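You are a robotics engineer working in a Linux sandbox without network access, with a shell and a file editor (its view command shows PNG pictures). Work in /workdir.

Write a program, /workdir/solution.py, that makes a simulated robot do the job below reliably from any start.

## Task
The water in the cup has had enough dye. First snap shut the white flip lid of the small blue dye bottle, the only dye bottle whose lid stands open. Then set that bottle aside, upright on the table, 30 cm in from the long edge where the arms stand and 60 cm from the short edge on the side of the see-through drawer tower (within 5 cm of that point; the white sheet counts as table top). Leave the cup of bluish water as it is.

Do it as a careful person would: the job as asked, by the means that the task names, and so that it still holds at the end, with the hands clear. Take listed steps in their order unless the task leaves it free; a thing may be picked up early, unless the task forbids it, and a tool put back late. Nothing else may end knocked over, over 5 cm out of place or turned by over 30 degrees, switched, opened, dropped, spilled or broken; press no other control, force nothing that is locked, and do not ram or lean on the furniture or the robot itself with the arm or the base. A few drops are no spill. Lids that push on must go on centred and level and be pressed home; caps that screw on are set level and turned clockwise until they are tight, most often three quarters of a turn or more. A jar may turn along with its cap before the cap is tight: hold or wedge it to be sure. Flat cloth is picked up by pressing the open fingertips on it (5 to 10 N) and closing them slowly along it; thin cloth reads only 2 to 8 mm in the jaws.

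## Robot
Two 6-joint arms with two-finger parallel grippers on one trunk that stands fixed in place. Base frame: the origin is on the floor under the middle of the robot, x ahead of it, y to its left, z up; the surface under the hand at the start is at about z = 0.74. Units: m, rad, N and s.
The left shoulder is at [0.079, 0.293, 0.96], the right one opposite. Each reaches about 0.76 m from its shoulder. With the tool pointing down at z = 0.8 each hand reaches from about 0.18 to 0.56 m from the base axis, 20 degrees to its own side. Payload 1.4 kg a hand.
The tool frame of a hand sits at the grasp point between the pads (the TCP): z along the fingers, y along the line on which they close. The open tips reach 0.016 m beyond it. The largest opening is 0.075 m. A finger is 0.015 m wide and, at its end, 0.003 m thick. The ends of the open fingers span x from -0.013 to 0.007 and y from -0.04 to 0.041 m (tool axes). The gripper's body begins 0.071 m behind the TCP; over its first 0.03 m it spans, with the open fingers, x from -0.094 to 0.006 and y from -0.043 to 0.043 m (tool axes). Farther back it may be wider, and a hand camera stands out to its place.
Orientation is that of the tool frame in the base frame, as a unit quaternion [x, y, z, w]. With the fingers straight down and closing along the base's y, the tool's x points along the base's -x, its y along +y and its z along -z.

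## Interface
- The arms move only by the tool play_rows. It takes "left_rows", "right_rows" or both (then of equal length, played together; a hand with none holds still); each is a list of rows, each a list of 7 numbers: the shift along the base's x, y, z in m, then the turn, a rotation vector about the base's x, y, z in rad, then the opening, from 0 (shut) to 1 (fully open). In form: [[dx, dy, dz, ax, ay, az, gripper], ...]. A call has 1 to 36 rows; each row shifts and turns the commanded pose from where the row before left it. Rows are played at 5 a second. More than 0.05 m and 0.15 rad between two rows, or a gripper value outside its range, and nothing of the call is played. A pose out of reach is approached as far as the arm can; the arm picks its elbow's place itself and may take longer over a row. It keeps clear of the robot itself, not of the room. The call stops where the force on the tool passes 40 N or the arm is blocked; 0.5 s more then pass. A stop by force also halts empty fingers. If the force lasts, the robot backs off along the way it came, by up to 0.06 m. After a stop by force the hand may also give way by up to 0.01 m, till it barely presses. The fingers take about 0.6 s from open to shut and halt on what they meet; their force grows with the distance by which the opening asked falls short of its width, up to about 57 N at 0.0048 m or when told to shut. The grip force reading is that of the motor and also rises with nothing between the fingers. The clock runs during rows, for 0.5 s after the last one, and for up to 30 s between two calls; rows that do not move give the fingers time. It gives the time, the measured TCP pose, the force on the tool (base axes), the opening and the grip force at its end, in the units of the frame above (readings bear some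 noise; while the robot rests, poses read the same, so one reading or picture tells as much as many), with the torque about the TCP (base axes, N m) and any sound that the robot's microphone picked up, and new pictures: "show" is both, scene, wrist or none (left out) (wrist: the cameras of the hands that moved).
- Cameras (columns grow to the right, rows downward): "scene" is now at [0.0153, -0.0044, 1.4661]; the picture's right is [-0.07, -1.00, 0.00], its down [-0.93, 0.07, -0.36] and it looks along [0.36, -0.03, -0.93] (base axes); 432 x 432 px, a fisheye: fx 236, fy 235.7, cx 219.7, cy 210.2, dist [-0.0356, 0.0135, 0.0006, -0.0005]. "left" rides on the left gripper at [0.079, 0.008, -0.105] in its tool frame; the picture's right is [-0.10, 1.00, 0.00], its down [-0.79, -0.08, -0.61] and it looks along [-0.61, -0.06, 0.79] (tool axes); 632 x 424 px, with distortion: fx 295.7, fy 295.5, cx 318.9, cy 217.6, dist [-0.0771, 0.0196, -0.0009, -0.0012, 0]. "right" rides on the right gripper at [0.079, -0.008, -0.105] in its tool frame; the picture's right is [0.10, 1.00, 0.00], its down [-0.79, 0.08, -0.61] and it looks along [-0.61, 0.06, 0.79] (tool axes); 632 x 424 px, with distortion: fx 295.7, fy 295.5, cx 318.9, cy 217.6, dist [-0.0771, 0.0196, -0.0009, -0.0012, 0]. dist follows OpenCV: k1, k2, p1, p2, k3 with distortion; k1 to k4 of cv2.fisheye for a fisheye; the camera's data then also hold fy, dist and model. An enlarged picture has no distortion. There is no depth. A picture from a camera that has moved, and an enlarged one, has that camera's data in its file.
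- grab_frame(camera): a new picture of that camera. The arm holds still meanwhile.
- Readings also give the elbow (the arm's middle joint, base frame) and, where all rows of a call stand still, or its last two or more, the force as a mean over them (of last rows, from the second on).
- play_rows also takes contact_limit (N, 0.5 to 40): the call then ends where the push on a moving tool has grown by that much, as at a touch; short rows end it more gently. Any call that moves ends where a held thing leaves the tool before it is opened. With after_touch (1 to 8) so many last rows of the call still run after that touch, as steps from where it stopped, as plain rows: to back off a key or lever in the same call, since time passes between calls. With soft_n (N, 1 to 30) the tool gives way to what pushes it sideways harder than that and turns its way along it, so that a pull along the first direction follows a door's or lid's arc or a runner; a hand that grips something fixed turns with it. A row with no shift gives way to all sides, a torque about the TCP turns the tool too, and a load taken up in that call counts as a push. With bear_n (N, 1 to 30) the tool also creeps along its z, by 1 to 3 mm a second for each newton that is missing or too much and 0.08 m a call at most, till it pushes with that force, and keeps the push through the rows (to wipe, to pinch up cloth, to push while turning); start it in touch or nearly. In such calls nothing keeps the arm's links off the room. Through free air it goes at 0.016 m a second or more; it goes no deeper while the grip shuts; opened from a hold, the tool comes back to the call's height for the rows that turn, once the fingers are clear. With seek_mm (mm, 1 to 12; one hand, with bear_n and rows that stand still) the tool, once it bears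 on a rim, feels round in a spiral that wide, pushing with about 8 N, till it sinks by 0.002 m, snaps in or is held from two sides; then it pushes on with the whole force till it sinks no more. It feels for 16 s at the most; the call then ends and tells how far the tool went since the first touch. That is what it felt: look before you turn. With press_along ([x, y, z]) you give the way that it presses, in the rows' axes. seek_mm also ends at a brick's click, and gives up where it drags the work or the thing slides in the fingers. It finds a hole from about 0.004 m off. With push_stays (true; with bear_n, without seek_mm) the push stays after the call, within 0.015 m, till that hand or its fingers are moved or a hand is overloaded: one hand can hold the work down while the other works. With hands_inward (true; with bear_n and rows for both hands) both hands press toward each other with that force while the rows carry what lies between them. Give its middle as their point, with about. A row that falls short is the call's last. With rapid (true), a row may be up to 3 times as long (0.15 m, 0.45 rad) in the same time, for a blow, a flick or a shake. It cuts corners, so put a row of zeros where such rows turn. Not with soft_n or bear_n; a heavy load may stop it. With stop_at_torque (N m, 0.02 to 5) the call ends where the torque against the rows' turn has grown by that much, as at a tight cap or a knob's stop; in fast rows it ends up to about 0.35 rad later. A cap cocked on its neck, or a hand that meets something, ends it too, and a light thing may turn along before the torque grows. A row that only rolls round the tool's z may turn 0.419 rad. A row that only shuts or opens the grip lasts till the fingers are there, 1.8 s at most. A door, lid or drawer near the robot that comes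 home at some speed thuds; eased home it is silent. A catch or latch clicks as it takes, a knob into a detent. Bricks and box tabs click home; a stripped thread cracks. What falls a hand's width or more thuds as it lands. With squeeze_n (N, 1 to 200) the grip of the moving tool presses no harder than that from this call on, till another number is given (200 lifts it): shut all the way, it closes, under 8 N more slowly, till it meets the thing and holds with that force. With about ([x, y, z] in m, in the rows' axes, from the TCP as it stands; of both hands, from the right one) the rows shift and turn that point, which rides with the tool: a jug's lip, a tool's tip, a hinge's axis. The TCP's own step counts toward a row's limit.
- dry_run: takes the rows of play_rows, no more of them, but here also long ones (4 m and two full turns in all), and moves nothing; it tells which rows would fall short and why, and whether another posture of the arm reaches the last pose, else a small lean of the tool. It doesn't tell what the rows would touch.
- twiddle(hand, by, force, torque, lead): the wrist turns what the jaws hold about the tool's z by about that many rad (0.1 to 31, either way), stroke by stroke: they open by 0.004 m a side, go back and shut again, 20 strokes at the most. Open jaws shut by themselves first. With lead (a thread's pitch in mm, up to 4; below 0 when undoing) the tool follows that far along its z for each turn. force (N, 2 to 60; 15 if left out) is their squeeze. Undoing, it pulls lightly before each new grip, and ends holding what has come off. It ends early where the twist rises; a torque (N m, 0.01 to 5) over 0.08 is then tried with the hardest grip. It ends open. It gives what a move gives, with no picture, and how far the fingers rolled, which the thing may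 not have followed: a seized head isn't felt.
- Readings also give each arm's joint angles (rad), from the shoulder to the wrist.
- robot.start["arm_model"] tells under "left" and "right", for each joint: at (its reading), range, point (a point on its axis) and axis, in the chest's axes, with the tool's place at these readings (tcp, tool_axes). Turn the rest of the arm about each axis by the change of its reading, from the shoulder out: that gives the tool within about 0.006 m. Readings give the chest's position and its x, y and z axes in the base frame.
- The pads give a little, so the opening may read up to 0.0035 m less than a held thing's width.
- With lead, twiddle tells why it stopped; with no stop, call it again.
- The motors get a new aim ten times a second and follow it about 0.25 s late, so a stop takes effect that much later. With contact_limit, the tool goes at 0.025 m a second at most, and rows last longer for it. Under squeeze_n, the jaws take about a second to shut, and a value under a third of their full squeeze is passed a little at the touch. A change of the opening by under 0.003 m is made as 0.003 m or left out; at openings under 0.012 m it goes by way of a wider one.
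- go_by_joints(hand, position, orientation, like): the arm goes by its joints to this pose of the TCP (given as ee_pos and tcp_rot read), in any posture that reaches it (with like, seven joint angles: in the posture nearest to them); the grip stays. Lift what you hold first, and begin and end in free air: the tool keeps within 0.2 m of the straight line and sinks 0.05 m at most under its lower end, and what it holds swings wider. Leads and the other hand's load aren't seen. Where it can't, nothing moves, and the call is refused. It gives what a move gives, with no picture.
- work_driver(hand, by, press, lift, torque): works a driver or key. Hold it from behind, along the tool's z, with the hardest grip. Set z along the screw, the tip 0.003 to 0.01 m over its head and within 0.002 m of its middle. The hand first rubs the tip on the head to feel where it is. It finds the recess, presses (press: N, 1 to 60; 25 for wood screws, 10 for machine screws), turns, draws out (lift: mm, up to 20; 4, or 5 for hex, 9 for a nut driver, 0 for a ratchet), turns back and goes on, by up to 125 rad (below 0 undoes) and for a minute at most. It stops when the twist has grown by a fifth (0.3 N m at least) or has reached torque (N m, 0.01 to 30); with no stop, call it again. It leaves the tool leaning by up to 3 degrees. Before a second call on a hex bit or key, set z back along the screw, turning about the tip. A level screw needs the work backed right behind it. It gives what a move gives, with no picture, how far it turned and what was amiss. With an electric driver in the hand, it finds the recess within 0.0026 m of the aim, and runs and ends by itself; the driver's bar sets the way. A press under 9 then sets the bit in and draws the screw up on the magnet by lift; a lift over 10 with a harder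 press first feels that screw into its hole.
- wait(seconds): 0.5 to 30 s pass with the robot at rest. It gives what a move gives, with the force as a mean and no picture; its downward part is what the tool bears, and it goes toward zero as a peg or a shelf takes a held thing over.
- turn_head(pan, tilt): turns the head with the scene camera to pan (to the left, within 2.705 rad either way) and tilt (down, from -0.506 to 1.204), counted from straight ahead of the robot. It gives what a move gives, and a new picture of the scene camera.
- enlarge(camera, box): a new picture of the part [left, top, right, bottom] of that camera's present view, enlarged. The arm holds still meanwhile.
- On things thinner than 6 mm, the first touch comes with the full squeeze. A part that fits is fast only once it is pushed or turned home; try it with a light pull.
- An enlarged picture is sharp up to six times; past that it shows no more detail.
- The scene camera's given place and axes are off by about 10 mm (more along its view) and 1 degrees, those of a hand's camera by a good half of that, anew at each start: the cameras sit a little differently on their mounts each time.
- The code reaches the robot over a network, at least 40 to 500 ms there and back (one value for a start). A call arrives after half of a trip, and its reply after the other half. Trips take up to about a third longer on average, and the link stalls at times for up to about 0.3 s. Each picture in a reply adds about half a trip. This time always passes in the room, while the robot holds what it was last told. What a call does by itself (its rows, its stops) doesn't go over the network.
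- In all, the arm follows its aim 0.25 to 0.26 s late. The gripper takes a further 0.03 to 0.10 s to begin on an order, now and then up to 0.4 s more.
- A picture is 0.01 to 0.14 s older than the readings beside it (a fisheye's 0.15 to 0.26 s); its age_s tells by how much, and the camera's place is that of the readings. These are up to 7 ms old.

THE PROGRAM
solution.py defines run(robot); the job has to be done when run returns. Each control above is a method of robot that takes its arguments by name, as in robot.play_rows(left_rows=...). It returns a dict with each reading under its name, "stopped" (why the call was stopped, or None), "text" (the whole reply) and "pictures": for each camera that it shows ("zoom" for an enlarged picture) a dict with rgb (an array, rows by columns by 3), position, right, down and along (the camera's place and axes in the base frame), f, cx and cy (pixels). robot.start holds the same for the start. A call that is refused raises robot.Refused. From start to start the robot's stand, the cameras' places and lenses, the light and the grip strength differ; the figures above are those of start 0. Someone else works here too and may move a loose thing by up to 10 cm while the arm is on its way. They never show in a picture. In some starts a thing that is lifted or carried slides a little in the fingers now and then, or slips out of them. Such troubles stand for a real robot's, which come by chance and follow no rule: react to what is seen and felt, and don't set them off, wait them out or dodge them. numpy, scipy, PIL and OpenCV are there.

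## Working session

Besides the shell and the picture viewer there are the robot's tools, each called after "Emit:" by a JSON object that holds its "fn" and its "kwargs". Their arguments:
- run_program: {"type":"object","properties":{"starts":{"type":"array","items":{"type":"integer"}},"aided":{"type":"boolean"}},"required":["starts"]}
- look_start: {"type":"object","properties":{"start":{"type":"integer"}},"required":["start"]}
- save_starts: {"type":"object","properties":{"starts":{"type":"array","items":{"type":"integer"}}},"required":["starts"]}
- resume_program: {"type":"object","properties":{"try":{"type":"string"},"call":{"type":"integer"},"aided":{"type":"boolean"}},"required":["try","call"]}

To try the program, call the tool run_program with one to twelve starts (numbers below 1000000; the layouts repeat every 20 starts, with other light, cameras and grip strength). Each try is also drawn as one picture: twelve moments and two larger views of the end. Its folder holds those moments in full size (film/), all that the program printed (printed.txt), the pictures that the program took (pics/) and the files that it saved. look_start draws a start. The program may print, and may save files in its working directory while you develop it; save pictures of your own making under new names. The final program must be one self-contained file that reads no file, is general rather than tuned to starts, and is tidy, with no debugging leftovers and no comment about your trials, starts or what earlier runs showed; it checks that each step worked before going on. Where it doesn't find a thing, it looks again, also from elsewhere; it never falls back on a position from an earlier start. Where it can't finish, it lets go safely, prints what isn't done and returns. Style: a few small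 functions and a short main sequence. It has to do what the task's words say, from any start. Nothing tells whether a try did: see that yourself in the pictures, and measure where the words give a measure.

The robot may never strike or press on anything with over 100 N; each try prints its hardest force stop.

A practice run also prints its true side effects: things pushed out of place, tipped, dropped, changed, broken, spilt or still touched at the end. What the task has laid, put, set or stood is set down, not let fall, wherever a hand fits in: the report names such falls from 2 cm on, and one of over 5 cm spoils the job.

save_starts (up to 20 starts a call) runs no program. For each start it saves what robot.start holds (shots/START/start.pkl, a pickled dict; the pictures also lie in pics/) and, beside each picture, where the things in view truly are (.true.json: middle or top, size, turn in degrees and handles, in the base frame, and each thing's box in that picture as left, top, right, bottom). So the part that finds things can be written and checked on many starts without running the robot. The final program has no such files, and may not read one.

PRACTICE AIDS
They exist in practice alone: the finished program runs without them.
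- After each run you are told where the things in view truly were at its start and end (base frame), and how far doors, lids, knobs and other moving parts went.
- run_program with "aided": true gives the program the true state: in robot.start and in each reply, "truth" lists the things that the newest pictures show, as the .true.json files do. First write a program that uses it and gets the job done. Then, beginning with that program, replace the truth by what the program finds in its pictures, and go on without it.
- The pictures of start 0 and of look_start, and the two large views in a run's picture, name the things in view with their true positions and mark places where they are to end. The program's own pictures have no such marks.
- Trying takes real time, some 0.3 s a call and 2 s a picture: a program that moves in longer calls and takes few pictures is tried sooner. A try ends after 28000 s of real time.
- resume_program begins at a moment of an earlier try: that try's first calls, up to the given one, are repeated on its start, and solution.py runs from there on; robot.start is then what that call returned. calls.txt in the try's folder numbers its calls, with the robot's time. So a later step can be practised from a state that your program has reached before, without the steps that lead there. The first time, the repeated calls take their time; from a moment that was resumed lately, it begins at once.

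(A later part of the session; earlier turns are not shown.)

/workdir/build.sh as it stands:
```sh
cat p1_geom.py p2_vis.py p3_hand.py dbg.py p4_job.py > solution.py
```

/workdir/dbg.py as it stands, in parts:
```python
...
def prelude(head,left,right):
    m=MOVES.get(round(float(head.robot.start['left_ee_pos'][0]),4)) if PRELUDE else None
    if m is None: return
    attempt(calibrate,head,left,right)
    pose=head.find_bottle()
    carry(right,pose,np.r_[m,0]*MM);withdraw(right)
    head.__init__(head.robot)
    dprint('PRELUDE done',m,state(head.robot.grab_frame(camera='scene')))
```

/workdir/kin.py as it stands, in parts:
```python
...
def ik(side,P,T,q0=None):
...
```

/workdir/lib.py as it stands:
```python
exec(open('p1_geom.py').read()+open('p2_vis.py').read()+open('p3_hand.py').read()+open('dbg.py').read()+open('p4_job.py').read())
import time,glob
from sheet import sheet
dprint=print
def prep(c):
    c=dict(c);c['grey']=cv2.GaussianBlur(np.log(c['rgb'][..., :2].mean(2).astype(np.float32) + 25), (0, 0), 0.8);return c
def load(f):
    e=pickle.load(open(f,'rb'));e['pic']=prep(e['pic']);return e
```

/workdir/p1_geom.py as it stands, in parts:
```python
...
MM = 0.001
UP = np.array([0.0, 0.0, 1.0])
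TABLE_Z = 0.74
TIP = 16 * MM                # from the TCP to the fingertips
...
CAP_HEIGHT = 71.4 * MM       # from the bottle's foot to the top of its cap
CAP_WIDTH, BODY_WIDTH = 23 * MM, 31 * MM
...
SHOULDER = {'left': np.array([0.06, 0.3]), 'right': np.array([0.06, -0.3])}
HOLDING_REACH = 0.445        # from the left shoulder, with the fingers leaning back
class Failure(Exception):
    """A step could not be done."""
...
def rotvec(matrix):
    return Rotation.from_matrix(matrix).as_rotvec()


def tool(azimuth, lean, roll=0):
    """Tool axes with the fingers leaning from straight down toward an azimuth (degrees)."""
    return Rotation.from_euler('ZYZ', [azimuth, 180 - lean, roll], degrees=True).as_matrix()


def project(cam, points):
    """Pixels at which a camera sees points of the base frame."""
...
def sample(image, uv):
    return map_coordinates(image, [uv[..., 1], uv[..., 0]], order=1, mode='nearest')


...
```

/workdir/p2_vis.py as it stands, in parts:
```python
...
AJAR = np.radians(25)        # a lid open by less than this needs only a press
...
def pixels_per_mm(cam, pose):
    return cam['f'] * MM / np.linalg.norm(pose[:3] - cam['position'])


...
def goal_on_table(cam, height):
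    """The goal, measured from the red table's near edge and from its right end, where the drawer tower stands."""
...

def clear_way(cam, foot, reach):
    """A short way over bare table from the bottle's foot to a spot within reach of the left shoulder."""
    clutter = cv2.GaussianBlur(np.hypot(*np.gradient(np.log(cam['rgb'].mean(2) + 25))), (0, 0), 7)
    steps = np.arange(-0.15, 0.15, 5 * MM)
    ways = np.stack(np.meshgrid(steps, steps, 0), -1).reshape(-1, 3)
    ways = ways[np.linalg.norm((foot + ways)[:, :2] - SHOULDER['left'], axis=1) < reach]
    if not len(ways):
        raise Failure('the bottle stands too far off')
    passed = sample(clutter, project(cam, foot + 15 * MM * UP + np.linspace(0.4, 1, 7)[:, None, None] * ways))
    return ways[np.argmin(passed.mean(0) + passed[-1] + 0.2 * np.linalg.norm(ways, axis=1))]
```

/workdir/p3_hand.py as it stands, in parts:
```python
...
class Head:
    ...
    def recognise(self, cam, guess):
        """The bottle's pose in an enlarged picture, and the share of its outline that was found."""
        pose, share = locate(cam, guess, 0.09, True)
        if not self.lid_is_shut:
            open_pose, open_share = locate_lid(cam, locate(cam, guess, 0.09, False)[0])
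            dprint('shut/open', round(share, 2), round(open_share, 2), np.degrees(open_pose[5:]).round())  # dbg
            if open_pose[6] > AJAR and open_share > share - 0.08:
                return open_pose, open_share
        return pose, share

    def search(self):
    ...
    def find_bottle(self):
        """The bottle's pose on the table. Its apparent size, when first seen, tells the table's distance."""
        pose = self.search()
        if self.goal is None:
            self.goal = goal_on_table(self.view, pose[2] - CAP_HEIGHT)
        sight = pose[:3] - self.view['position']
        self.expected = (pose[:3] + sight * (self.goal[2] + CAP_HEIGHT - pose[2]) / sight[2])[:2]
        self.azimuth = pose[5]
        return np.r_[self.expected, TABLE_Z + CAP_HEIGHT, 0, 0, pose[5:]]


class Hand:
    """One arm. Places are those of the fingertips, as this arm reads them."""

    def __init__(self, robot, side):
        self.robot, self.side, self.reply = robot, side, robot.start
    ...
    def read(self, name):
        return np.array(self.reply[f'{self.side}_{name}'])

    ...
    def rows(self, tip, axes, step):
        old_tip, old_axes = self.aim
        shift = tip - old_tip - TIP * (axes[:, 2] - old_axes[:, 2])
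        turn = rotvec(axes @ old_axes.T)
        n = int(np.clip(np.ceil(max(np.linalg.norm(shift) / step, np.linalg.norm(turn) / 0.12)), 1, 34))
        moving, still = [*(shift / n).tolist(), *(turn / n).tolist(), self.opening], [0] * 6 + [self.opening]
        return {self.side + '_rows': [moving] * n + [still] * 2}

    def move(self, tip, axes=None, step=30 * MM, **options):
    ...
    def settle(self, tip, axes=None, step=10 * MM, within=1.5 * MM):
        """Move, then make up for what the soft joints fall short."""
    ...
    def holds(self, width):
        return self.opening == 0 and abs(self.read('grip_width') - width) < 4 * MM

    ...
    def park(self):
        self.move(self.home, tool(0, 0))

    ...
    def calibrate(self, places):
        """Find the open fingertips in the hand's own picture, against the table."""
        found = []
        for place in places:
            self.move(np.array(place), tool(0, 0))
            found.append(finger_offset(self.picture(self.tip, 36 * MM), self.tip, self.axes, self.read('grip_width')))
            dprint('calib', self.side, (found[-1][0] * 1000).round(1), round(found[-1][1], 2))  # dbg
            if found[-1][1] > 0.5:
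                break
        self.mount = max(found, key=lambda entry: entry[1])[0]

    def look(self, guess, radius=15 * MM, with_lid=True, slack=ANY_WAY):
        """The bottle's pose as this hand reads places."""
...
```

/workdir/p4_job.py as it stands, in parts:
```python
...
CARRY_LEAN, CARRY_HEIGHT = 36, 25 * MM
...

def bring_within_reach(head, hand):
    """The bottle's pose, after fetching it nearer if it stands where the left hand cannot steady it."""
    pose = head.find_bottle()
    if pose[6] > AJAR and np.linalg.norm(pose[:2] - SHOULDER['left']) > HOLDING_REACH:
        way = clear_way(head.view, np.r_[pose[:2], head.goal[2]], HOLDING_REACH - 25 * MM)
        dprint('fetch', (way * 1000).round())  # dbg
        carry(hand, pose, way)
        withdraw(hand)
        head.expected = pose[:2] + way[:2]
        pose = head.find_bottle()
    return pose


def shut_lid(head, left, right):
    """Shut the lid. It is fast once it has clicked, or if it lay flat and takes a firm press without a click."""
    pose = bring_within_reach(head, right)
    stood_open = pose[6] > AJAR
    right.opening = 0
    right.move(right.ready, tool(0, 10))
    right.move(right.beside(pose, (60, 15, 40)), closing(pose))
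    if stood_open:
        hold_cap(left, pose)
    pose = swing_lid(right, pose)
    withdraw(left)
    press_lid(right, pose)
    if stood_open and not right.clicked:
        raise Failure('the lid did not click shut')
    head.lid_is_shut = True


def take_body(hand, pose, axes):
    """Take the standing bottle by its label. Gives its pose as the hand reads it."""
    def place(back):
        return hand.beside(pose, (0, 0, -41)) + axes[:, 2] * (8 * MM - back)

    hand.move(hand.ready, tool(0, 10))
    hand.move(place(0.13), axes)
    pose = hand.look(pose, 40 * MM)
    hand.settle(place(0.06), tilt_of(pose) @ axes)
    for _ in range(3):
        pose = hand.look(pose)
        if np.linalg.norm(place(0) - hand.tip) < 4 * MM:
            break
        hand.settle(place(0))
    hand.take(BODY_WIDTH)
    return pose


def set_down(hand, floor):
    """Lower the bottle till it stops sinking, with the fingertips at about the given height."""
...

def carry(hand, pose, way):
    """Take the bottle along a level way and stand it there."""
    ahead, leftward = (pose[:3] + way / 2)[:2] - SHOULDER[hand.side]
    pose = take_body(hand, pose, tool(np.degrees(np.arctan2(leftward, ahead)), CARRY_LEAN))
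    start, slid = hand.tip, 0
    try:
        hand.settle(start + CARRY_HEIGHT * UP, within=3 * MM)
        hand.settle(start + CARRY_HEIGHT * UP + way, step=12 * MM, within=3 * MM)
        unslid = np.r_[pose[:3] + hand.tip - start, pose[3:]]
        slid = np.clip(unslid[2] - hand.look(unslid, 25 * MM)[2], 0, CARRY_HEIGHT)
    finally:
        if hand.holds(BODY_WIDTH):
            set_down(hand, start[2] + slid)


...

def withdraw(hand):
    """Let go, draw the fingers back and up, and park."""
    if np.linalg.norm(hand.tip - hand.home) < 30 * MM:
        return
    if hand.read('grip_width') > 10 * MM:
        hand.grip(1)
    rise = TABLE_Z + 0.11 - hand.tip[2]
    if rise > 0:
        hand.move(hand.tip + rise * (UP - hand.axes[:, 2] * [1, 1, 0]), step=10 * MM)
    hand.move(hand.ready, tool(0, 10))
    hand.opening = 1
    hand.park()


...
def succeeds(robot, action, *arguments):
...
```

View /workdir/view/a.png

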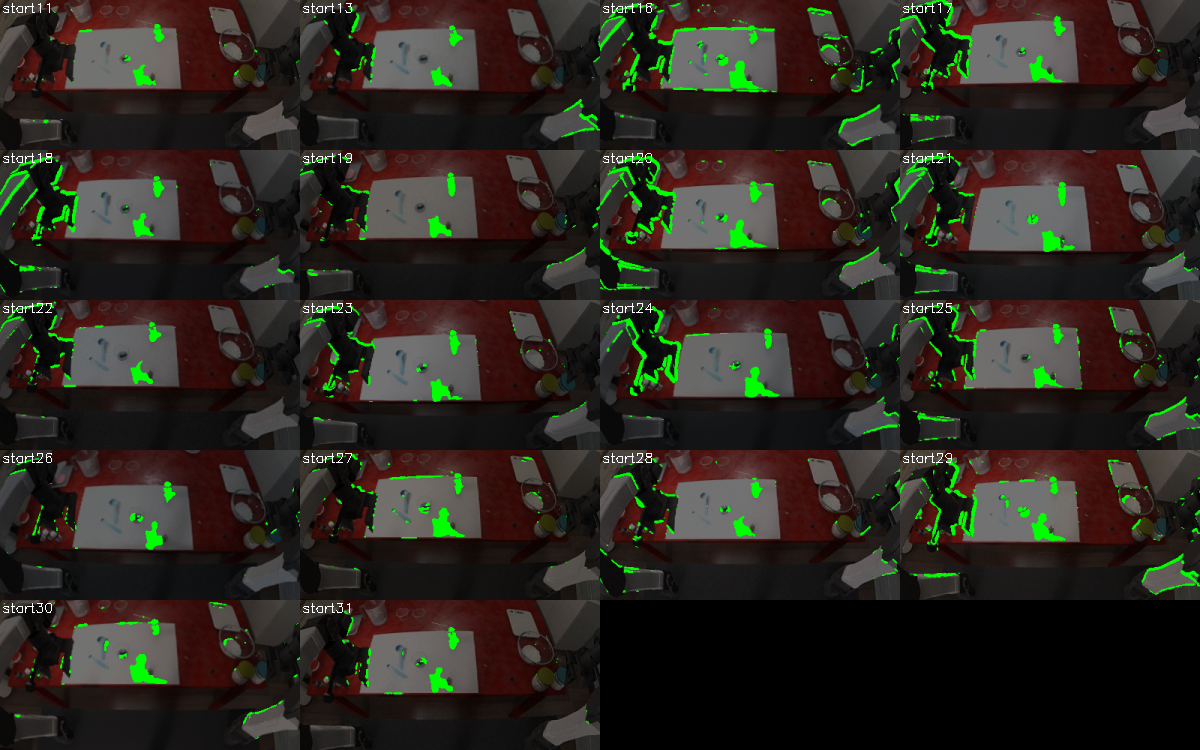

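```bash
cd /workdir && python3 - <<'EOF'
p=open('p2_vis.py').read()
p=p[:p.index('def clear_way(')]+'''def clear_route(cam, foot, ends):
    """A short route over bare table from the bottle's foot to one of some ends, as shifts to its bend and its end."""
    grey = cv2.GaussianBlur(np.log(cam['rgb'].mean(2) + 25), (0, 0), 0.8)
    bare, scale = (np.hypot(*np.gradient(grey)) < 0.04).astype(np.uint8), pixels_per_mm(cam, foot)
    cv2.circle(bare, np.rint(project(cam, foot + 35 * MM * UP)).astype(int).tolist(), round(45 * scale), 1, -1)
    room = cv2.distanceTransform(bare, cv2.DIST_L2, 5) / scale * MM

    def cost(route):
        passed = foot + 20 * MM * UP + np.r_[np.linspace(0, route[0], 10), np.linspace(*route, 10)]
        lack = np.maximum(55 * MM - sample(room, project(cam, passed)), 0)
        return 2 * np.linalg.norm(route[0]) + 300 * (np.mean(lack ** 2) + lack[-1] ** 2)

    ways = [end - foot for end in ends]
    return min(((way / 2 + bend * np.cross(way, UP), way) for way in ways for bend in np.linspace(-0.5, 0.5, 11)), key=cost)


'''
open('p2_vis.py','w').write(p)
p=open('p3_hand.py').read()
p=p.replace("self.mount = max(found,","self.mount += max(found,")
p=p.replace('''                return open_pose, open_share
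        return pose, share
''','''                return open_pose, open_share
        return np.r_[pose[:6], 0], share
''')
p=p.replace('''        return np.r_[self.expected, TABLE_Z + CAP_HEIGHT, 0, 0, pose[5:]]
''','''        return np.r_[self.expected, TABLE_Z + CAP_HEIGHT, 0, 0, pose[5:]]

    def route_to(self, places):
        """A clear route from where the bottle was just seen to the handiest of some places."""
        height = self.goal[2]
        return clear_route(self.view, np.r_[self.expected, height], [np.r_[place, height] for place in places])
''')
open('p3_hand.py','w').write(p)
p=open('p4_job.py').read()
old=p[p.index('def bring_within_reach('):p.index('def shut_lid(')]
p=p.replace(old,'''def bring_within_reach(head, hand):
    """The bottle's pose, after fetching it nearer if it stands where the left hand cannot steady it."""
    pose = head.find_bottle()
    away = pose[:2] - SHOULDER['left']
    if pose[6] < AJAR or np.linalg.norm(away) < HOLDING_REACH:
        return pose
    bearings = np.arctan2(away[1], away[0]) + np.linspace(-0.25, 0.25, 21)
    places = [SHOULDER['left'] + r * np.array([np.cos(a), np.sin(a)]) for r in (0.38, 0.4, 0.42) for a in bearings]
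    carry(head, hand, pose, places)
    return head.find_bottle()


''')
old=p[p.index('def take_body('):p.index('def withdraw(')]
new=old
new=new.replace('''    hand.move(hand.ready, tool(0, 10))
    hand.move(place(0.13), axes)
    pose = hand.look(pose, 40 * MM)
''','''    shut = pose[6] < AJAR
    hand.move(hand.ready, tool(0, 10))
    hand.move(place(0.13), axes)
    pose = hand.look(pose, 40 * MM, shut)
''').replace("        pose = hand.look(pose)\n","        pose = hand.look(pose, with_lid=shut)\n")
new=new[:new.index('def carry(')]+'''def carry(head, hand, pose, places):
    """Take the bottle, low over bare table, to the handiest of some places and stand it there."""
    bend, way = head.route_to(places)
    dprint('route', (bend * 1000).round(), (way * 1000).round())  # dbg
    ahead, leftward = (pose[:3] + way / 2)[:2] - SHOULDER[hand.side]
    held = take_body(hand, pose, tool(np.degrees(np.arctan2(leftward, ahead)), CARRY_LEAN))
    start, slid = hand.tip, 0
    try:
        for shift in (0, bend, way):
            hand.settle(start + CARRY_HEIGHT * UP + shift, step=12 * MM, within=3 * MM)
        held[:3] += hand.tip - start
        slid = np.clip(held[2] - hand.look(held, 25 * MM, pose[6] < AJAR)[2], 0, CARRY_HEIGHT)
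    finally:
        head.expected = (pose[:3] + hand.tip - start)[:2]
        if hand.holds(BODY_WIDTH):
            set_down(hand, start[2] + slid)
    withdraw(hand)


def set_aside(head, left, right):
    for _ in range(3):
        pose = head.find_bottle()
        dprint('way', ((head.goal - pose[:3])[:2] * 1000).round())  # dbg
        if np.linalg.norm(head.goal[:2] - pose[:2]) < 20 * MM:
            return
        carry(head, right, pose, [head.goal[:2]])
    raise Failure('the bottle does not stand at its place')


'''
p=p.replace(old,new)
open('p4_job.py','w').write(p)
p=open('dbg.py').read()
p=p.replace("carry(right,pose,np.r_[m,0]*MM);withdraw(right)","succeeds(head.robot,carry,head,right,pose,[pose[:2]+np.array(m)*MM]);withdraw(right)")
open('dbg.py','w').write(p)
EOF
sh build.sh; cat > t21.py <<'EOF'
exec(open('lib.py').read())
def show(f,name,fetch=False):
    e=load(f);v=e['view'];h=e['pose'][2]-CAP_HEIGHT;b=e['pose'][:2];goal=goal_on_table(v,h)
    ends=[goal]
    if fetch:
        away=b-SHOULDER['left'];bearings = np.arctan2(away[1], away[0]) + np.linspace(-0.25, 0.25, 21)
        ends=[np.r_[SHOULDER['left'] + r * np.array([np.cos(a), np.sin(a)]),h] for r in (0.38, 0.4, 0.42) for a in bearings]
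    foot=np.r_[b,h];t=time.time();bend,way=clear_route(v,foot,ends)
    print(f[5:-4],((bend-way/2)*1000).round()[:2],(way*1000).round()[:2],end=' | ')
    if name:
        grey = cv2.GaussianBlur(np.log(v['rgb'].mean(2) + 25), (0, 0), 0.8);m=np.hypot(*np.gradient(grey)) >= 0.04
        im=v['rgb'].copy();im[m,1]=im[m,1]//2+120
        im=cv2.resize(im,None,fx=3,fy=3,interpolation=cv2.INTER_NEAREST)
        cv2.polylines(im,[(project(v,foot+np.array([0*way,bend,way]))*3).astype(np.int32)],False,(255,0,0),1)
        u,w=(project(v,np.r_[b,h])*3).astype(int)
        cv2.imwrite(f'view/{name}.png',im[w-230:w+70,u-130:u+170,::-1])
dprint=lambda *a:None
for i,d in enumerate(sorted(glob.glob('runs/020_*')+glob.glob('runs/019_*'))):
    fs=[f for f in sorted(glob.glob(d+'/look*.pkl')) if pickle.load(open(f,'rb'))['side']=='scene']
    show(fs[1],{6:'c0',7:'c1',15:'c2'}.get(i))
print()
sc=lambda d:[f for f in sorted(glob.glob(d+'/look*.pkl')) if pickle.load(open(f,'rb'))['side']=='scene']
show(sc('runs/021_start7')[2],'c3');show(sc('runs/021_start2')[1],'c4',1);show(sc('runs/021_start5')[1],'c5',1);show(sc('runs/021_start1')[1],'c6',1);show('runs/021_start0/look008.pkl','c7')
EOF
python3 t21.py; python3 sheet.py 4 300 view/c[0-7].png
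```

```text
019_start11/look007 [0. 0.] [227. -91.] | 019_start13/look007 [0. 0.] [223. -84.] | 019_start16/look007 [0. 0.] [222. -87.] | 019_start17/look007 [0. 0.] [ 230. -105.] | 019_start18/look008 [0. 0.] [226. -91.] | 019_start19/look007 [0. 0.] [228. -82.] | 020_start20/look007 [0. 0.] [232. -89.] | 020_start21/look007 [0. 0.] [230. -87.] | 020_start22/look007 [0. 0.] [226. -93.] | 020_start23/look007 [0. 0.] [229. -92.] | 020_start24/look007 [0. 0.] [ 234. -103.] | 020_start25/look007 [0. 0.] [225. -88.] | 020_start26/look007 [0. 0.] [227. -97.] | 020_start27/look007 [0. 0.] [226. -93.] | 020_start28/look007 [0. 0.] [227. -92.] | 020_start29/look007 [0. 0.] [224. -83.] | 020_start30/look007 [0. 0.] [228. -97.] | 020_start31/look007 [0. 0.] [224. -76.] | 
021_start7/look006 [-11. -55.] [276. -56.] | 021_start2/look005 [0. 0.] [-66.  32.] | 021_start5/look005 [31. 10.] [-24.  76.] | 021_start1/look005 [6. 4.] [-41.  56.] | 021_start0/look008 [-16. -27.] [ 274. -157.] | 
```

View /workdir/view/a.png

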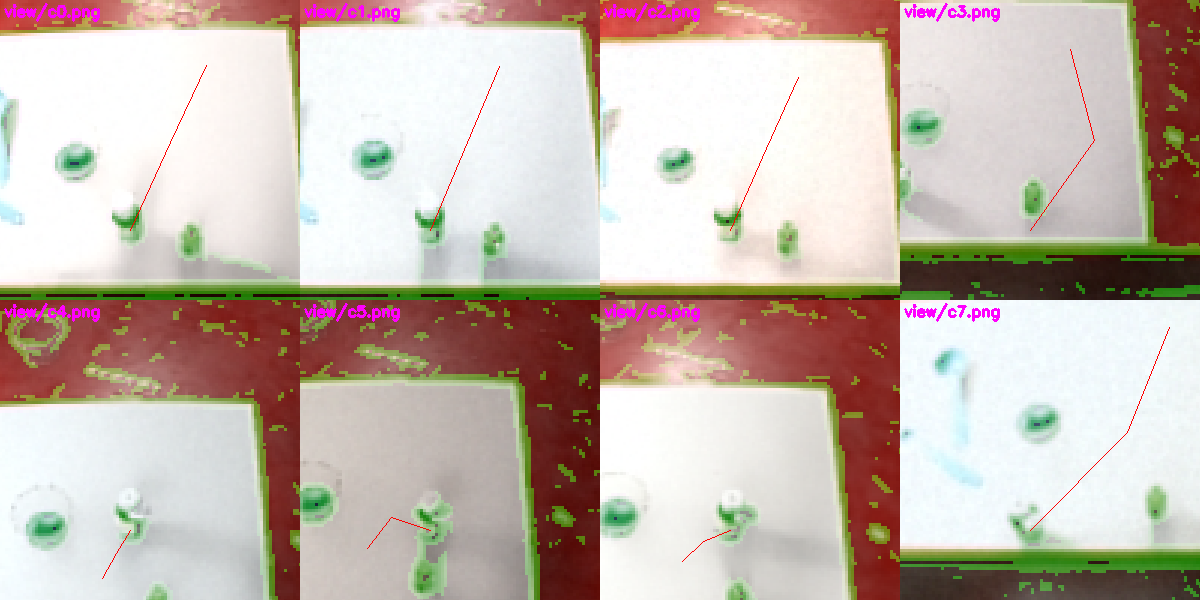

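Emit:
{"fn": "run_program", "kwargs": {"starts": [2,0,7,9,8,4], "aided": true}}

```text
start 2: the program ran to its end; ended at 375 s after 188 calls; force stops 0; side effects: none; picture: runs/022_start2/film.png
truly, at the start (base frame, m): blue dye lid middle [0.35, 0.049, 0.816], turned to 150.0 degrees (shut 0.0, open 165.0); blue dye bottle middle [0.372, 0.06, 0.775], turned 118.0 degrees; table middle top [0.59, 0.145, 0.74], turned 90.0 degrees; bottle cap middle [0.372, 0.06, 0.805], turned 118.0 degrees; small measuring spoon middle [0.418, 0.241, 0.745], turned 58.0 degrees; plastic cup middle [0.461, 0.128, 0.764], turned 90.0 degrees; rose scent vial middle [0.352, -0.006, 0.768], turned 115.0 degrees; poster board middle [0.486, 0.144, 0.74], its own corners [[0.664, -0.135, 0.74], [0.664, 0.423, 0.74], [0.309, 0.424, 0.74], [0.308, -0.134, 0.74]], 100% lying open; big measuring spoon middle [0.495, 0.232, 0.751], turned 12.0 degrees; vial cap middle [0.375, -0.3, 0.746], turned 90.0 degrees; lamp head middle [0.546, 0.43, 1.025], turned to 0.2 degrees (shut 0.0, open 45.0); red dye bottle middle [0.35, 0.505, 0.774], turned 78.0 degrees; citric acid tub lid middle [0.352, -0.445, 0.824], turned 100.0 degrees; citric acid tub middle [0.352, -0.445, 0.784], turned 100.0 degrees; glass mixing bowl middle [0.515, -0.435, 0.783], turned 90.0 degrees; stir stick middle [0.71, 0.04, 0.741], turned -110.0 degrees
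truly, at the end (base frame, m): blue dye lid middle [0.599, -0.027, 0.816], turned to -0.0 degrees (shut 0.0, open 165.0); blue dye bottle middle [0.599, -0.027, 0.775], turned 127.0 degrees; table middle top [0.59, 0.145, 0.74], turned 90.0 degrees; citric acid tub lid middle [0.352, -0.445, 0.824], turned 100.0 degrees; baking soda tub lid middle [0.358, -0.555, 0.824], turned 110.0 degrees; citric acid tub middle [0.352, -0.445, 0.784], turned 100.0 degrees; baking soda tub middle [0.358, -0.555, 0.784], turned 110.0 degrees; small measuring spoon middle [0.418, 0.241, 0.745], turned 58.0 degrees; vial cap middle [0.375, -0.3, 0.746], turned 90.0 degrees; lamp head middle [0.546, 0.43, 1.025], turned to 0.2 degrees (shut 0.0, open 45.0); glass mixing bowl middle [0.515, -0.435, 0.783], turned 90.0 degrees; plastic cup middle [0.463, 0.129, 0.764], turned 108.0 degrees; big measuring spoon middle [0.495, 0.232, 0.751], turned 12.0 degrees; green dye lid middle [0.35, 0.609, 0.815], turned to -0.0 degrees (shut 0.0, open 165.0); poster board middle [0.486, 0.144, 0.74], its own corners [[0.664, -0.135, 0.74], [0.664, 0.423, 0.74], [0.309, 0.424, 0.74], [0.308, -0.134, 0.74]], 100% lying open; green dye bottle middle [0.35, 0.609, 0.774], turned 96.0 degrees
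truly, parts that move: blue dye lid turns from 0 (shut) to 165 (open) degrees: 150 at the start, -0 to 150.3 on the way, -0 at the end; lamp head turns from 0 (shut) to 45 (open) degrees: 0.2 at the start, 0.2 to 0.2 on the way, 0.2 at the end; red dye lid turns from 0 (shut) to 165 (open) degrees: -0 at the start, -0 to -0 on the way, -0 at the end; yellow dye lid turns from 0 (shut) to 165 (open) degrees: -0 at the start, -0 to -0 on the way, -0 at the end; green dye lid turns from 0 (shut) to 165 (open) degrees: -0 at the start, -0 to -0 on the way, -0 at the end

start 0: the program ran to its end; ended at 263 s after 162 calls; force stops 0; side effects: none; picture: runs/022_start0/film.png
truly, at the start (base frame, m): blue dye lid middle [0.3, 0.049, 0.816], turned to 150.0 degrees (shut 0.0, open 165.0); blue dye bottle middle [0.322, 0.06, 0.775], turned 118.0 degrees; table middle top [0.54, 0.145, 0.74], turned 90.0 degrees; bottle cap middle [0.322, 0.06, 0.805], turned 118.0 degrees; plastic cup middle [0.411, 0.128, 0.764], turned 90.0 degrees; small measuring spoon middle [0.368, 0.241, 0.745], turned 58.0 degrees; poster board middle [0.436, 0.144, 0.74], its own corners [[0.614, -0.135, 0.74], [0.614, 0.423, 0.74], [0.259, 0.424, 0.74], [0.258, -0.134, 0.74]], 100% lying open; rose scent vial middle [0.302, -0.006, 0.768], turned 115.0 degrees; big measuring spoon middle [0.445, 0.232, 0.751], turned 12.0 degrees; vial cap middle [0.325, -0.3, 0.746], turned 90.0 degrees; stir stick middle [0.66, 0.04, 0.741], turned -110.0 degrees; citric acid tub lid middle [0.302, -0.445, 0.824], turned 100.0 degrees; spare cup middle [0.72, 0.16, 0.763], turned 90.0 degrees; citric acid tub middle [0.302, -0.445, 0.784], turned 100.0 degrees; spare cup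 middle [0.735, 0.26, 0.763], turned 90.0 degrees
truly, at the end (base frame, m): blue dye lid middle [0.551, -0.021, 0.816], turned to -0.0 degrees (shut 0.0, open 165.0); blue dye bottle middle [0.551, -0.021, 0.775], turned 140.0 degrees; table middle top [0.54, 0.145, 0.74], turned 90.0 degrees; citric acid tub lid middle [0.302, -0.445, 0.824], turned 100.0 degrees; baking soda tub lid middle [0.308, -0.555, 0.824], turned 110.0 degrees; citric acid tub middle [0.302, -0.445, 0.784], turned 100.0 degrees; baking soda tub middle [0.308, -0.555, 0.784], turned 110.0 degrees; red dye lid middle [0.3, 0.505, 0.815], turned to -0.0 degrees (shut 0.0, open 165.0); small measuring spoon middle [0.368, 0.241, 0.745], turned 58.0 degrees; vial cap middle [0.325, -0.3, 0.746], turned 90.0 degrees; glass mixing bowl middle [0.465, -0.435, 0.783], turned 90.0 degrees; red dye bottle middle [0.3, 0.505, 0.774], turned 78.0 degrees; big measuring spoon middle [0.445, 0.232, 0.751], turned 12.0 degrees; plastic cup middle [0.415, 0.125, 0.764], turned 85.0 degrees; yellow dye bottle middle [0.308, 0.557, 0.774], turned 87.0 degrees; poster board middle [0.436, 0.144, 0.74], its own corners [[0.614, -0.135, 0.74], [0.614, 0.423, 0.74], [0.259, 0.424, 0.74], [0.258, -0.134, 0.74]], 100% lying open
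truly, parts that move: blue dye lid turns from 0 (shut) to 165 (open) degrees: 150 at the start, -0 to 150.7 on the way, -0 at the end; red dye lid turns from 0 (shut) to 165 (open) degrees: -0 at the start, -0 to -0 on the way, -0 at the end; yellow dye lid turns from 0 (shut) to 165 (open) degrees: -0 at the start, -0 to -0 on the way, -0 at the end; green dye lid turns from 0 (shut) to 165 (open) degrees: -0 at the start, -0 to -0 on the way, -0 at the end; lamp head turns from 0 (shut) to 45 (open) degrees: 0.2 at the start, 0.2 to 0.2 on the way, 0.2 at the end; lamp button slides from 0 (shut) to 2 (open) mm: -0 at the start, -0 to -0 on the way, -0 at the end

start 7: the program ran to its end; ended at 251 s after 153 calls; force stops 0; side effects: none; picture: runs/022_start7/film.png
truly, at the start (base frame, m): blue dye lid middle [0.35, 0.049, 0.816], turned to 150.0 degrees (shut 0.0, open 165.0); blue dye bottle middle [0.372, 0.06, 0.775], turned 118.0 degrees; table middle top [0.59, 0.145, 0.74], turned 90.0 degrees; rose scent vial middle [0.352, -0.005, 0.768], turned 115.0 degrees; bottle cap middle [0.372, 0.06, 0.805], turned 118.0 degrees; small measuring spoon middle [0.418, 0.241, 0.745], turned 58.0 degrees; vial cap middle [0.375, -0.3, 0.746], turned 90.0 degrees; plastic cup middle [0.461, 0.128, 0.764], turned 90.0 degrees; poster board middle [0.486, 0.145, 0.74], its own corners [[0.664, -0.134, 0.74], [0.664, 0.423, 0.74], [0.309, 0.424, 0.74], [0.308, -0.134, 0.74]], 100% lying open; big measuring spoon middle [0.495, 0.232, 0.751], turned 12.0 degrees; lamp head middle [0.546, 0.43, 1.025], turned to 0.2 degrees (shut 0.0, open 45.0); red dye lid middle [0.35, 0.505, 0.815], turned to -0.0 degrees (shut 0.0, open 165.0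); bottle cap middle [0.35, 0.505, 0.805], turned 78.0 degrees; red dye bottle middle [0.35, 0.505, 0.774], turned 78.0 degrees; citric acid tub middle [0.352, -0.445, 0.784], turned 100.0 degrees; yellow dye lid middle [0.358, 0.557, 0.815], turned to -0.0 degrees (shut 0.0, open 165.0)
truly, at the end (base frame, m): blue dye lid middle [0.595, -0.008, 0.816], turned to -0.0 degrees (shut 0.0, open 165.0); blue dye bottle middle [0.594, -0.008, 0.775], turned 146.0 degrees; table middle top [0.59, 0.145, 0.74], turned 90.0 degrees; citric acid tub lid middle [0.352, -0.445, 0.824], turned 100.0 degrees; baking soda tub lid middle [0.358, -0.555, 0.824], turned 110.0 degrees; citric acid tub middle [0.352, -0.445, 0.784], turned 100.0 degrees; baking soda tub middle [0.358, -0.555, 0.784], turned 110.0 degrees; small measuring spoon middle [0.418, 0.241, 0.745], turned 58.0 degrees; vial cap middle [0.375, -0.3, 0.746], turned 90.0 degrees; lamp head middle [0.546, 0.43, 1.025], turned to 0.2 degrees (shut 0.0, open 45.0); glass mixing bowl middle [0.515, -0.435, 0.783], turned 90.0 degrees; yellow dye bottle middle [0.358, 0.557, 0.774], turned 87.0 degrees; plastic cup middle [0.459, 0.132, 0.764], turned 85.0 degrees; green dye lid middle [0.35, 0.609, 0.815], turned to -0.0 degrees (shut 0.0, open 165.0); big measuring spoon middle [0.495, 0.232, 0.751], turned 12.0 degrees; poster board middle [0.486, 0.145, 0.74], its own corners [[0.664, -0.134, 0.74], [0.664, 0.423, 0.74], [0.309, 0.424, 0.74], [0.308, -0.134, 0.74]], 100% lying open
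truly, parts that move: blue dye lid turns from 0 (shut) to 165 (open) degrees: 150 at the start, -0 to 151.1 on the way, -0 at the end; lamp head turns from 0 (shut) to 45 (open) degrees: 0.2 at the start, 0.2 to 0.2 on the way, 0.2 at the end; red dye lid turns from 0 (shut) to 165 (open) degrees: -0 at the start, -0 to -0 on the way, -0 at the end; yellow dye lid turns from 0 (shut) to 165 (open) degrees: -0 at the start, -0 to -0 on the way, -0 at the end; green dye lid turns from 0 (shut) to 165 (open) degrees: -0 at the start, -0 to -0 on the way, -0 at the end

start 9: the program ran to its end; ended at 243 s after 142 calls; force stops 0; side effects: none; picture: runs/022_start9/film.png
truly, at the start (base frame, m): blue dye lid middle [0.35, 0.049, 0.816], turned to 150.0 degrees (shut 0.0, open 165.0); blue dye bottle middle [0.372, 0.06, 0.775], turned 118.0 degrees; table middle top [0.59, 0.145, 0.74], turned 90.0 degrees; rose scent vial middle [0.352, -0.006, 0.768], turned 115.0 degrees; bottle cap middle [0.372, 0.06, 0.805], turned 118.0 degrees; plastic cup middle [0.461, 0.128, 0.764], turned 90.0 degrees; vial cap middle [0.375, -0.3, 0.746], turned 90.0 degrees; small measuring spoon middle [0.418, 0.241, 0.745], turned 58.0 degrees; poster board middle [0.486, 0.144, 0.74], its own corners [[0.664, -0.135, 0.74], [0.664, 0.423, 0.74], [0.309, 0.424, 0.74], [0.308, -0.134, 0.74]], 100% lying open; big measuring spoon middle [0.495, 0.232, 0.751], turned 12.0 degrees; citric acid tub lid middle [0.352, -0.445, 0.824], turned 100.0 degrees; lamp head middle [0.546, 0.43, 1.025], turned to 0.2 degrees (shut 0.0, open 45.0); citric acid tub middle [0.352, -0.445, 0.784], turned 100.0 degrees; red dye lid middle [0.35, 0.505, 0.815], turned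 to -0.0 degrees (shut 0.0, open 165.0); red dye bottle middle [0.35, 0.505, 0.774], turned 78.0 degrees; glass mixing bowl middle [0.515, -0.435, 0.783], turned 90.0 degrees
truly, at the end (base frame, m): blue dye lid middle [0.603, -0.03, 0.816], turned to -0.0 degrees (shut 0.0, open 165.0); blue dye bottle middle [0.603, -0.03, 0.775], turned 136.0 degrees; table middle top [0.59, 0.145, 0.74], turned 90.0 degrees; citric acid tub lid middle [0.352, -0.445, 0.824], turned 100.0 degrees; baking soda tub lid middle [0.358, -0.555, 0.824], turned 110.0 degrees; citric acid tub middle [0.352, -0.445, 0.784], turned 100.0 degrees; baking soda tub middle [0.358, -0.555, 0.784], turned 110.0 degrees; small measuring spoon middle [0.418, 0.241, 0.745], turned 58.0 degrees; vial cap middle [0.375, -0.3, 0.746], turned 90.0 degrees; lamp head middle [0.546, 0.43, 1.025], turned to 0.2 degrees (shut 0.0, open 45.0); glass mixing bowl middle [0.515, -0.435, 0.783], turned 90.0 degrees; yellow dye bottle middle [0.358, 0.557, 0.774], turned 87.0 degrees; plastic cup middle [0.465, 0.13, 0.764], turned 91.0 degrees; big measuring spoon middle [0.495, 0.232, 0.751], turned 12.0 degrees; green dye lid middle [0.35, 0.609, 0.815], turned to -0.0 degrees (shut 0.0, open 165.0); poster board middle [0.486, 0.144, 0.74], its own corners [[0.664, -0.135, 0.74], [0.664, 0.423, 0.74], [0.309, 0.424, 0.74], [0.308, -0.134, 0.74]], 100% lying open
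truly, parts that move: blue dye lid turns from 0 (shut) to 165 (open) degrees: 150 at the start, -0 to 150.6 on the way, -0 at the end; lamp head turns from 0 (shut) to 45 (open) degrees: 0.2 at the start, 0.2 to 0.2 on the way, 0.2 at the end; red dye lid turns from 0 (shut) to 165 (open) degrees: -0 at the start, -0 to -0 on the way, -0 at the end; yellow dye lid turns from 0 (shut) to 165 (open) degrees: -0 at the start, -0 to -0 on the way, -0 at the end; green dye lid turns from 0 (shut) to 165 (open) degrees: -0 at the start, -0 to -0 on the way, -0 at the end

start 8: the program ran to its end; ended at 301 s after 173 calls; force stops 0; side effects: none; picture: runs/022_start8/film.png
truly, at the start (base frame, m): blue dye lid middle [0.35, 0.049, 0.816], turned to 150.0 degrees (shut 0.0, open 165.0); blue dye bottle middle [0.372, 0.06, 0.775], turned 118.0 degrees; table middle top [0.59, 0.145, 0.74], turned 90.0 degrees; bottle cap middle [0.372, 0.06, 0.805], turned 118.0 degrees; rose scent vial middle [0.352, -0.005, 0.768], turned 115.0 degrees; plastic cup middle [0.461, 0.128, 0.764], turned 90.0 degrees; vial cap middle [0.375, -0.3, 0.746], turned 90.0 degrees; small measuring spoon middle [0.418, 0.241, 0.745], turned 58.0 degrees; poster board middle [0.486, 0.145, 0.74], its own corners [[0.664, -0.134, 0.74], [0.664, 0.423, 0.74], [0.309, 0.424, 0.74], [0.308, -0.134, 0.74]], 100% lying open; big measuring spoon middle [0.495, 0.232, 0.751], turned 12.0 degrees; citric acid tub lid middle [0.352, -0.445, 0.824], turned 100.0 degrees; lamp head middle [0.546, 0.43, 1.025], turned to 0.2 degrees (shut 0.0, open 45.0); citric acid tub middle [0.352, -0.445, 0.784], turned 100.0 degrees; red dye lid middle [0.35, 0.505, 0.815], turned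 to -0.0 degrees (shut 0.0, open 165.0); glass mixing bowl middle [0.515, -0.435, 0.783], turned 90.0 degrees; red dye bottle middle [0.35, 0.505, 0.774], turned 78.0 degrees
truly, at the end (base frame, m): blue dye lid middle [0.59, -0.006, 0.816], turned to -0.0 degrees (shut 0.0, open 165.0); blue dye bottle middle [0.589, -0.007, 0.775], turned 122.0 degrees; table middle top [0.59, 0.145, 0.74], turned 90.0 degrees; citric acid tub lid middle [0.352, -0.445, 0.824], turned 100.0 degrees; baking soda tub lid middle [0.358, -0.555, 0.824], turned 110.0 degrees; citric acid tub middle [0.352, -0.445, 0.784], turned 100.0 degrees; baking soda tub middle [0.358, -0.555, 0.784], turned 110.0 degrees; small measuring spoon middle [0.418, 0.241, 0.745], turned 58.0 degrees; vial cap middle [0.375, -0.3, 0.746], turned 90.0 degrees; lamp head middle [0.546, 0.43, 1.025], turned to 0.2 degrees (shut 0.0, open 45.0); glass mixing bowl middle [0.515, -0.435, 0.783], turned 90.0 degrees; yellow dye bottle middle [0.358, 0.557, 0.774], turned 87.0 degrees; plastic cup middle [0.463, 0.128, 0.764], turned 86.0 degrees; big measuring spoon middle [0.495, 0.232, 0.751], turned 12.0 degrees; green dye lid middle [0.35, 0.609, 0.815], turned to -0.0 degrees (shut 0.0, open 165.0); poster board middle [0.486, 0.145, 0.74], its own corners [[0.664, -0.134, 0.74], [0.664, 0.423, 0.74], [0.309, 0.424, 0.74], [0.308, -0.134, 0.74]], 100% lying open
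truly, parts that move: blue dye lid turns from 0 (shut) to 165 (open) degrees: 150 at the start, -0 to 150.5 on the way, -0 at the end; lamp head turns from 0 (shut) to 45 (open) degrees: 0.2 at the start, 0.2 to 0.2 on the way, 0.2 at the end; red dye lid turns from 0 (shut) to 165 (open) degrees: -0 at the start, -0 to -0 on the way, -0 at the end; yellow dye lid turns from 0 (shut) to 165 (open) degrees: -0 at the start, -0 to -0 on the way, -0 at the end; green dye lid turns from 0 (shut) to 165 (open) degrees: -0 at the start, -0 to -0 on the way, -0 at the end

start 4: the program ran to its end; ended at 290 s after 172 calls; force stops 0; side effects: none; picture: runs/022_start4/film.png
truly, at the start (base frame, m): blue dye lid middle [0.3, -0.001, 0.816], turned to 150.0 degrees (shut 0.0, open 165.0); blue dye bottle middle [0.322, 0.01, 0.775], turned 118.0 degrees; table middle top [0.54, 0.095, 0.74], turned 90.0 degrees; bottle cap middle [0.322, 0.01, 0.805], turned 118.0 degrees; plastic cup middle [0.411, 0.078, 0.764], turned 90.0 degrees; small measuring spoon middle [0.368, 0.191, 0.745], turned 58.0 degrees; rose scent vial middle [0.302, -0.055, 0.768], turned 115.0 degrees; poster board middle [0.436, 0.095, 0.74], its own corners [[0.614, -0.184, 0.74], [0.614, 0.373, 0.74], [0.259, 0.374, 0.74], [0.258, -0.184, 0.74]], 100% lying open; big measuring spoon middle [0.445, 0.182, 0.751], turned 12.0 degrees; vial cap middle [0.325, -0.35, 0.746], turned 90.0 degrees; lamp head middle [0.496, 0.38, 1.025], turned to 0.2 degrees (shut 0.0, open 45.0); citric acid tub lid middle [0.302, -0.495, 0.824], turned 100.0 degrees; stir stick middle [0.66, -0.01, 0.741], turned -110.0 degrees; citric acid tub middle [0.302, -0.495, 0.784], turned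 100.0 degrees; glass mixing bowl middle [0.465, -0.485, 0.783], turned 90.0 degrees; spare cup middle [0.72, 0.11, 0.763], turned 90.0 degrees
truly, at the end (base frame, m): blue dye lid middle [0.284, 0.057, 0.816], turned to -0.0 degrees (shut 0.0, open 165.0); blue dye bottle middle [0.283, 0.057, 0.775], turned 136.0 degrees; table middle top [0.54, 0.095, 0.74], turned 90.0 degrees; citric acid tub lid middle [0.302, -0.495, 0.824], turned 100.0 degrees; citric acid tub middle [0.302, -0.495, 0.784], turned 100.0 degrees; baking soda tub lid middle [0.308, -0.605, 0.824], turned 110.0 degrees; baking soda tub middle [0.308, -0.605, 0.784], turned 110.0 degrees; lamp head middle [0.496, 0.38, 1.025], turned to 0.2 degrees (shut 0.0, open 45.0); vial cap middle [0.325, -0.35, 0.746], turned 90.0 degrees; red dye bottle middle [0.3, 0.455, 0.774], turned 78.0 degrees; yellow dye lid middle [0.308, 0.507, 0.815], turned to -0.0 degrees (shut 0.0, open 165.0); small measuring spoon middle [0.368, 0.191, 0.745], turned 58.0 degrees; bottle cap middle [0.283, 0.057, 0.805], turned 136.0 degrees; glass mixing bowl middle [0.465, -0.485, 0.783], turned 90.0 degrees; yellow dye bottle middle [0.308, 0.507, 0.774], turned 87.0 degrees; green dye bottle middle [0.3, 0.559, 0.774], turned 96.0 degrees
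truly, parts that move: blue dye lid turns from 0 (shut) to 165 (open) degrees: 150 at the start, -0 to 153.3 on the way, -0 at the end; lamp head turns from 0 (shut) to 45 (open) degrees: 0.2 at the start, 0.2 to 0.2 on the way, 0.2 at the end; red dye lid turns from 0 (shut) to 165 (open) degrees: -0 at the start, -0 to -0 on the way, -0 at the end; yellow dye lid turns from 0 (shut) to 165 (open) degrees: -0 at the start, -0 to -0 on the way, -0 at the end; green dye lid turns from 0 (shut) to 165 (open) degrees: -0 at the start, -0 to -0 on the way, -0 at the end; lamp button slides from 0 (shut) to 2 (open) mm: -0 at the start, -0 to -0 on the way, -0 at the end
the right hand does not get to its place
the right hand does not get to its place
the right hand does not get to its place
the right hand does not get to its place
Not done: the lid is shut, but the bottle is not set aside.
```

```bash
cd /workdir && sed -n '/click/,$p' runs/022_start4/dbg.txt | grep -v '^blue\|^calib\|^table\|  step\|^shut/\|^press' | cut -c1-300 | head -14; grep -h 'out of reach' runs/022_start[0279]/dbg.txt runs/022_start8/dbg.txt | cut -c1-250; grep -h '^route\|PRELUDE' runs/022_*/dbg.txt | cut -c1-100; python3 - <<'EOF'
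import kin,numpy as np
for P in ([.283,.057],[.27,0.0],[.27,-.05],[.322,.01],[.3,-.03],[.28,.13]):
    az=np.degrees(np.arctan2(P[1]+.3,P[0]-.06))
    print(P,round(az),[(a,[ (round(kin.ik('right',np.r_[P,.777]-kin.tool(a,l)[:,2]*b,kin.tool(a,l))[1]*1000)) for b in (0.008,.07,.14)]) for a,l in ((30,36),(40,36),(50,36),(60,36))])
EOF
```

```text
  >> right 170.8 {'heard': 'click'} None
14 scene  at [294.  51. 787.] [ -2.   3. 216.   0.] 0.62 
way [ 272. -137.]
route [136. -68.   0.] [ 272. -137.    0.]
15 right [86.   9.3 55. ] at [286.  59. 809.] [ -2.   2. 216.   3.] 0.71 (-0.0, ([0.283, 0.057, 0.775], 0, 136.0), ([0.412, 0.077], 91.0))
16 right [26.6 -2.   1.5] at [287.  57. 812.] [ -2.   1. 216.   1.] 0.63 (-0.0, ([0.283, 0.057, 0.775], 0, 136.0), ([0.412, 0.077], 91.0))
  >> right 198.0 {'right hand out of reach, approached as far as the arm can': "row 1 (row 1: the arm would meet the robot's body; short by 0.003 m and 0.0 rad)"} None
17 scene  at [291.  50. 793.] [ -2.   3. 216.   0.] 0.62 
way [ 272. -137.]
route [136. -68.   0.] [ 272. -137.    0.]
18 right [81.4  8.4 56.2] at [286.  59. 809.] [ -2.   2. 216.   3.] 0.7 (-0.0, ([0.283, 0.057, 0.775], 0, 136.0), ([0.412, 0.077], 91.0))
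19 right [28.  -1.6  1.8] at [287.  58. 812.] [ -2.   2. 216.   1.] 0.6 (-0.0, ([0.283, 0.057, 0.775], 0, 136.0), ([0.412, 0.077], 91.0))
  >> right 224.0 {'right hand out of reach, approached as far as the arm can': "row 1 (row 1: the arm would meet the robot's body; short by 0.004 m and 0.0 rad)"} None
20 scene  at [286.  49. 806.] [ -1.   2. 216.   0.] 0.61 
route [-1. 48.  0.] [-45.  70.   0.]
PRELUDE done (-45, 70) (150.6, ([0.304, 0.117, 0.775], 0, 136.0), ([0.411, 0.129], 90.0))
route [110. -98.   0.] [ 250. -145.    0.]
route [ 49. -11.   0.] [ 90. -40.   0.]
PRELUDE done (90, -40) (150.1, ([0.458, 0.025, 0.775], 0, 118.0), None)
route [-32.  15.   0.] [-63.  31.   0.]
route [ 99. -47.   0.] [198. -94.   0.]
route [-10.  34.   0.] [-45.  40.   0.]
PRELUDE done (-45, 40) (148.2, ([0.28, 0.056, 0.775], 0, 126.0), None)
route [136. -68.   0.] [ 272. -137.    0.]
route [136. -68.   0.] [ 272. -137.    0.]
route [136. -68.   0.] [ 272. -136.    0.]
route [136. -68.   0.] [ 272. -137.    0.]
route [-9. 45.  0.] [ 0. 90.  0.]
PRELUDE done (0, 90) (148.2, ([0.375, 0.152, 0.775], 0, 127.0), None)
route [  59. -151.    0.] [ 220. -170.    0.]
route [ 37. -10.   0.] [75. -5.  0.]
PRELUDE done (75, -5) (150.2, ([0.441, 0.06, 0.775], 0, 122.0), None)
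route [-17.  -6.   0.] [-34.  -5.   0.]
route [ 92. -38.   0.] [185. -77.   0.]
route [-13.  28.   0.] [-45.  30.   0.]
PRELUDE done (-45, 30) (148.5, ([0.332, 0.094, 0.775], 0, 128.0), None)
route [134. -62.   0.] [ 269. -124.    0.]
[0.283, 0.057] 58 [(30, [0, 0, 0]), (40, [0, 0, 0]), (50, [0, 0, 0]), (60, [0, 0, 0])]
[0.27, 0.0] 55 [(30, [0, 0, 0]), (40, [0, 0, 0]), (50, [0, 0, 0]), (60, [0, 0, 0])]
[0.27, -0.05] 50 [(30, [0, 0, 0]), (40, [0, 0, 0]), (50, [0, 0, 0]), (60, [0, 0, 0])]
[0.322, 0.01] 50 [(30, [0, 0, 0]), (40, [0, 0, 0]), (50, [0, 0, 0]), (60, [0, 0, 0])]
[0.3, -0.03] 48 [(30, [0, 0, 0]), (40, [0, 0, 0]), (50, [0, 0, 0]), (60, [0, 0, 0])]
[0.28, 0.13] 63 [(30, [0, 0, 0]), (40, [0, 0, 0]), (50, [0, 0, 0]), (60, [0, 0, 0])]
```

```bash
cd /workdir && grep -c 'out of reach' runs/01[789]_*/dbg.txt runs/020_*/dbg.txt | grep -v ':0'; cat > e2.py <<'EOF'

def run(robot):
    left, right = Hand(robot, 'left'), Hand(robot, 'right')
    left.park()
    right.move(right.ready,tool(0,10))
    out={}
    for x in (0.25,0.27,0.29,0.31):
        for y in (-0.06,0.0,0.06,0.13):
            for az in (25,35,45,55,65):
                for lean in (24,30,36):
                    T=tool(az,lean);rows=[];old=right.aim
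                    for b in (0.13,0.06,0):
                        tip=np.array([x,y,0.765])+T[:,2]*(0.008-b)
                        shift=tip-old[0]-TIP*(T[:,2]-old[1][:,2])
                        rows.append([*shift.tolist(),*rotvec(T@old[1].T).tolist(),1.0]);old=tip,T
                    out[x,y,az,lean]=robot.dry_run(right_rows=rows)['text']
    pickle.dump(out,open('map.pkl','wb'))
EOF
cp solution.py old/solution_022.py; cat p1_geom.py p2_vis.py p3_hand.py dbg.py e2.py > solution.py
```

```text
runs/018_start7/dbg.txt:1
runs/018_start9/dbg.txt:1
runs/020_start29/dbg.txt:1
```

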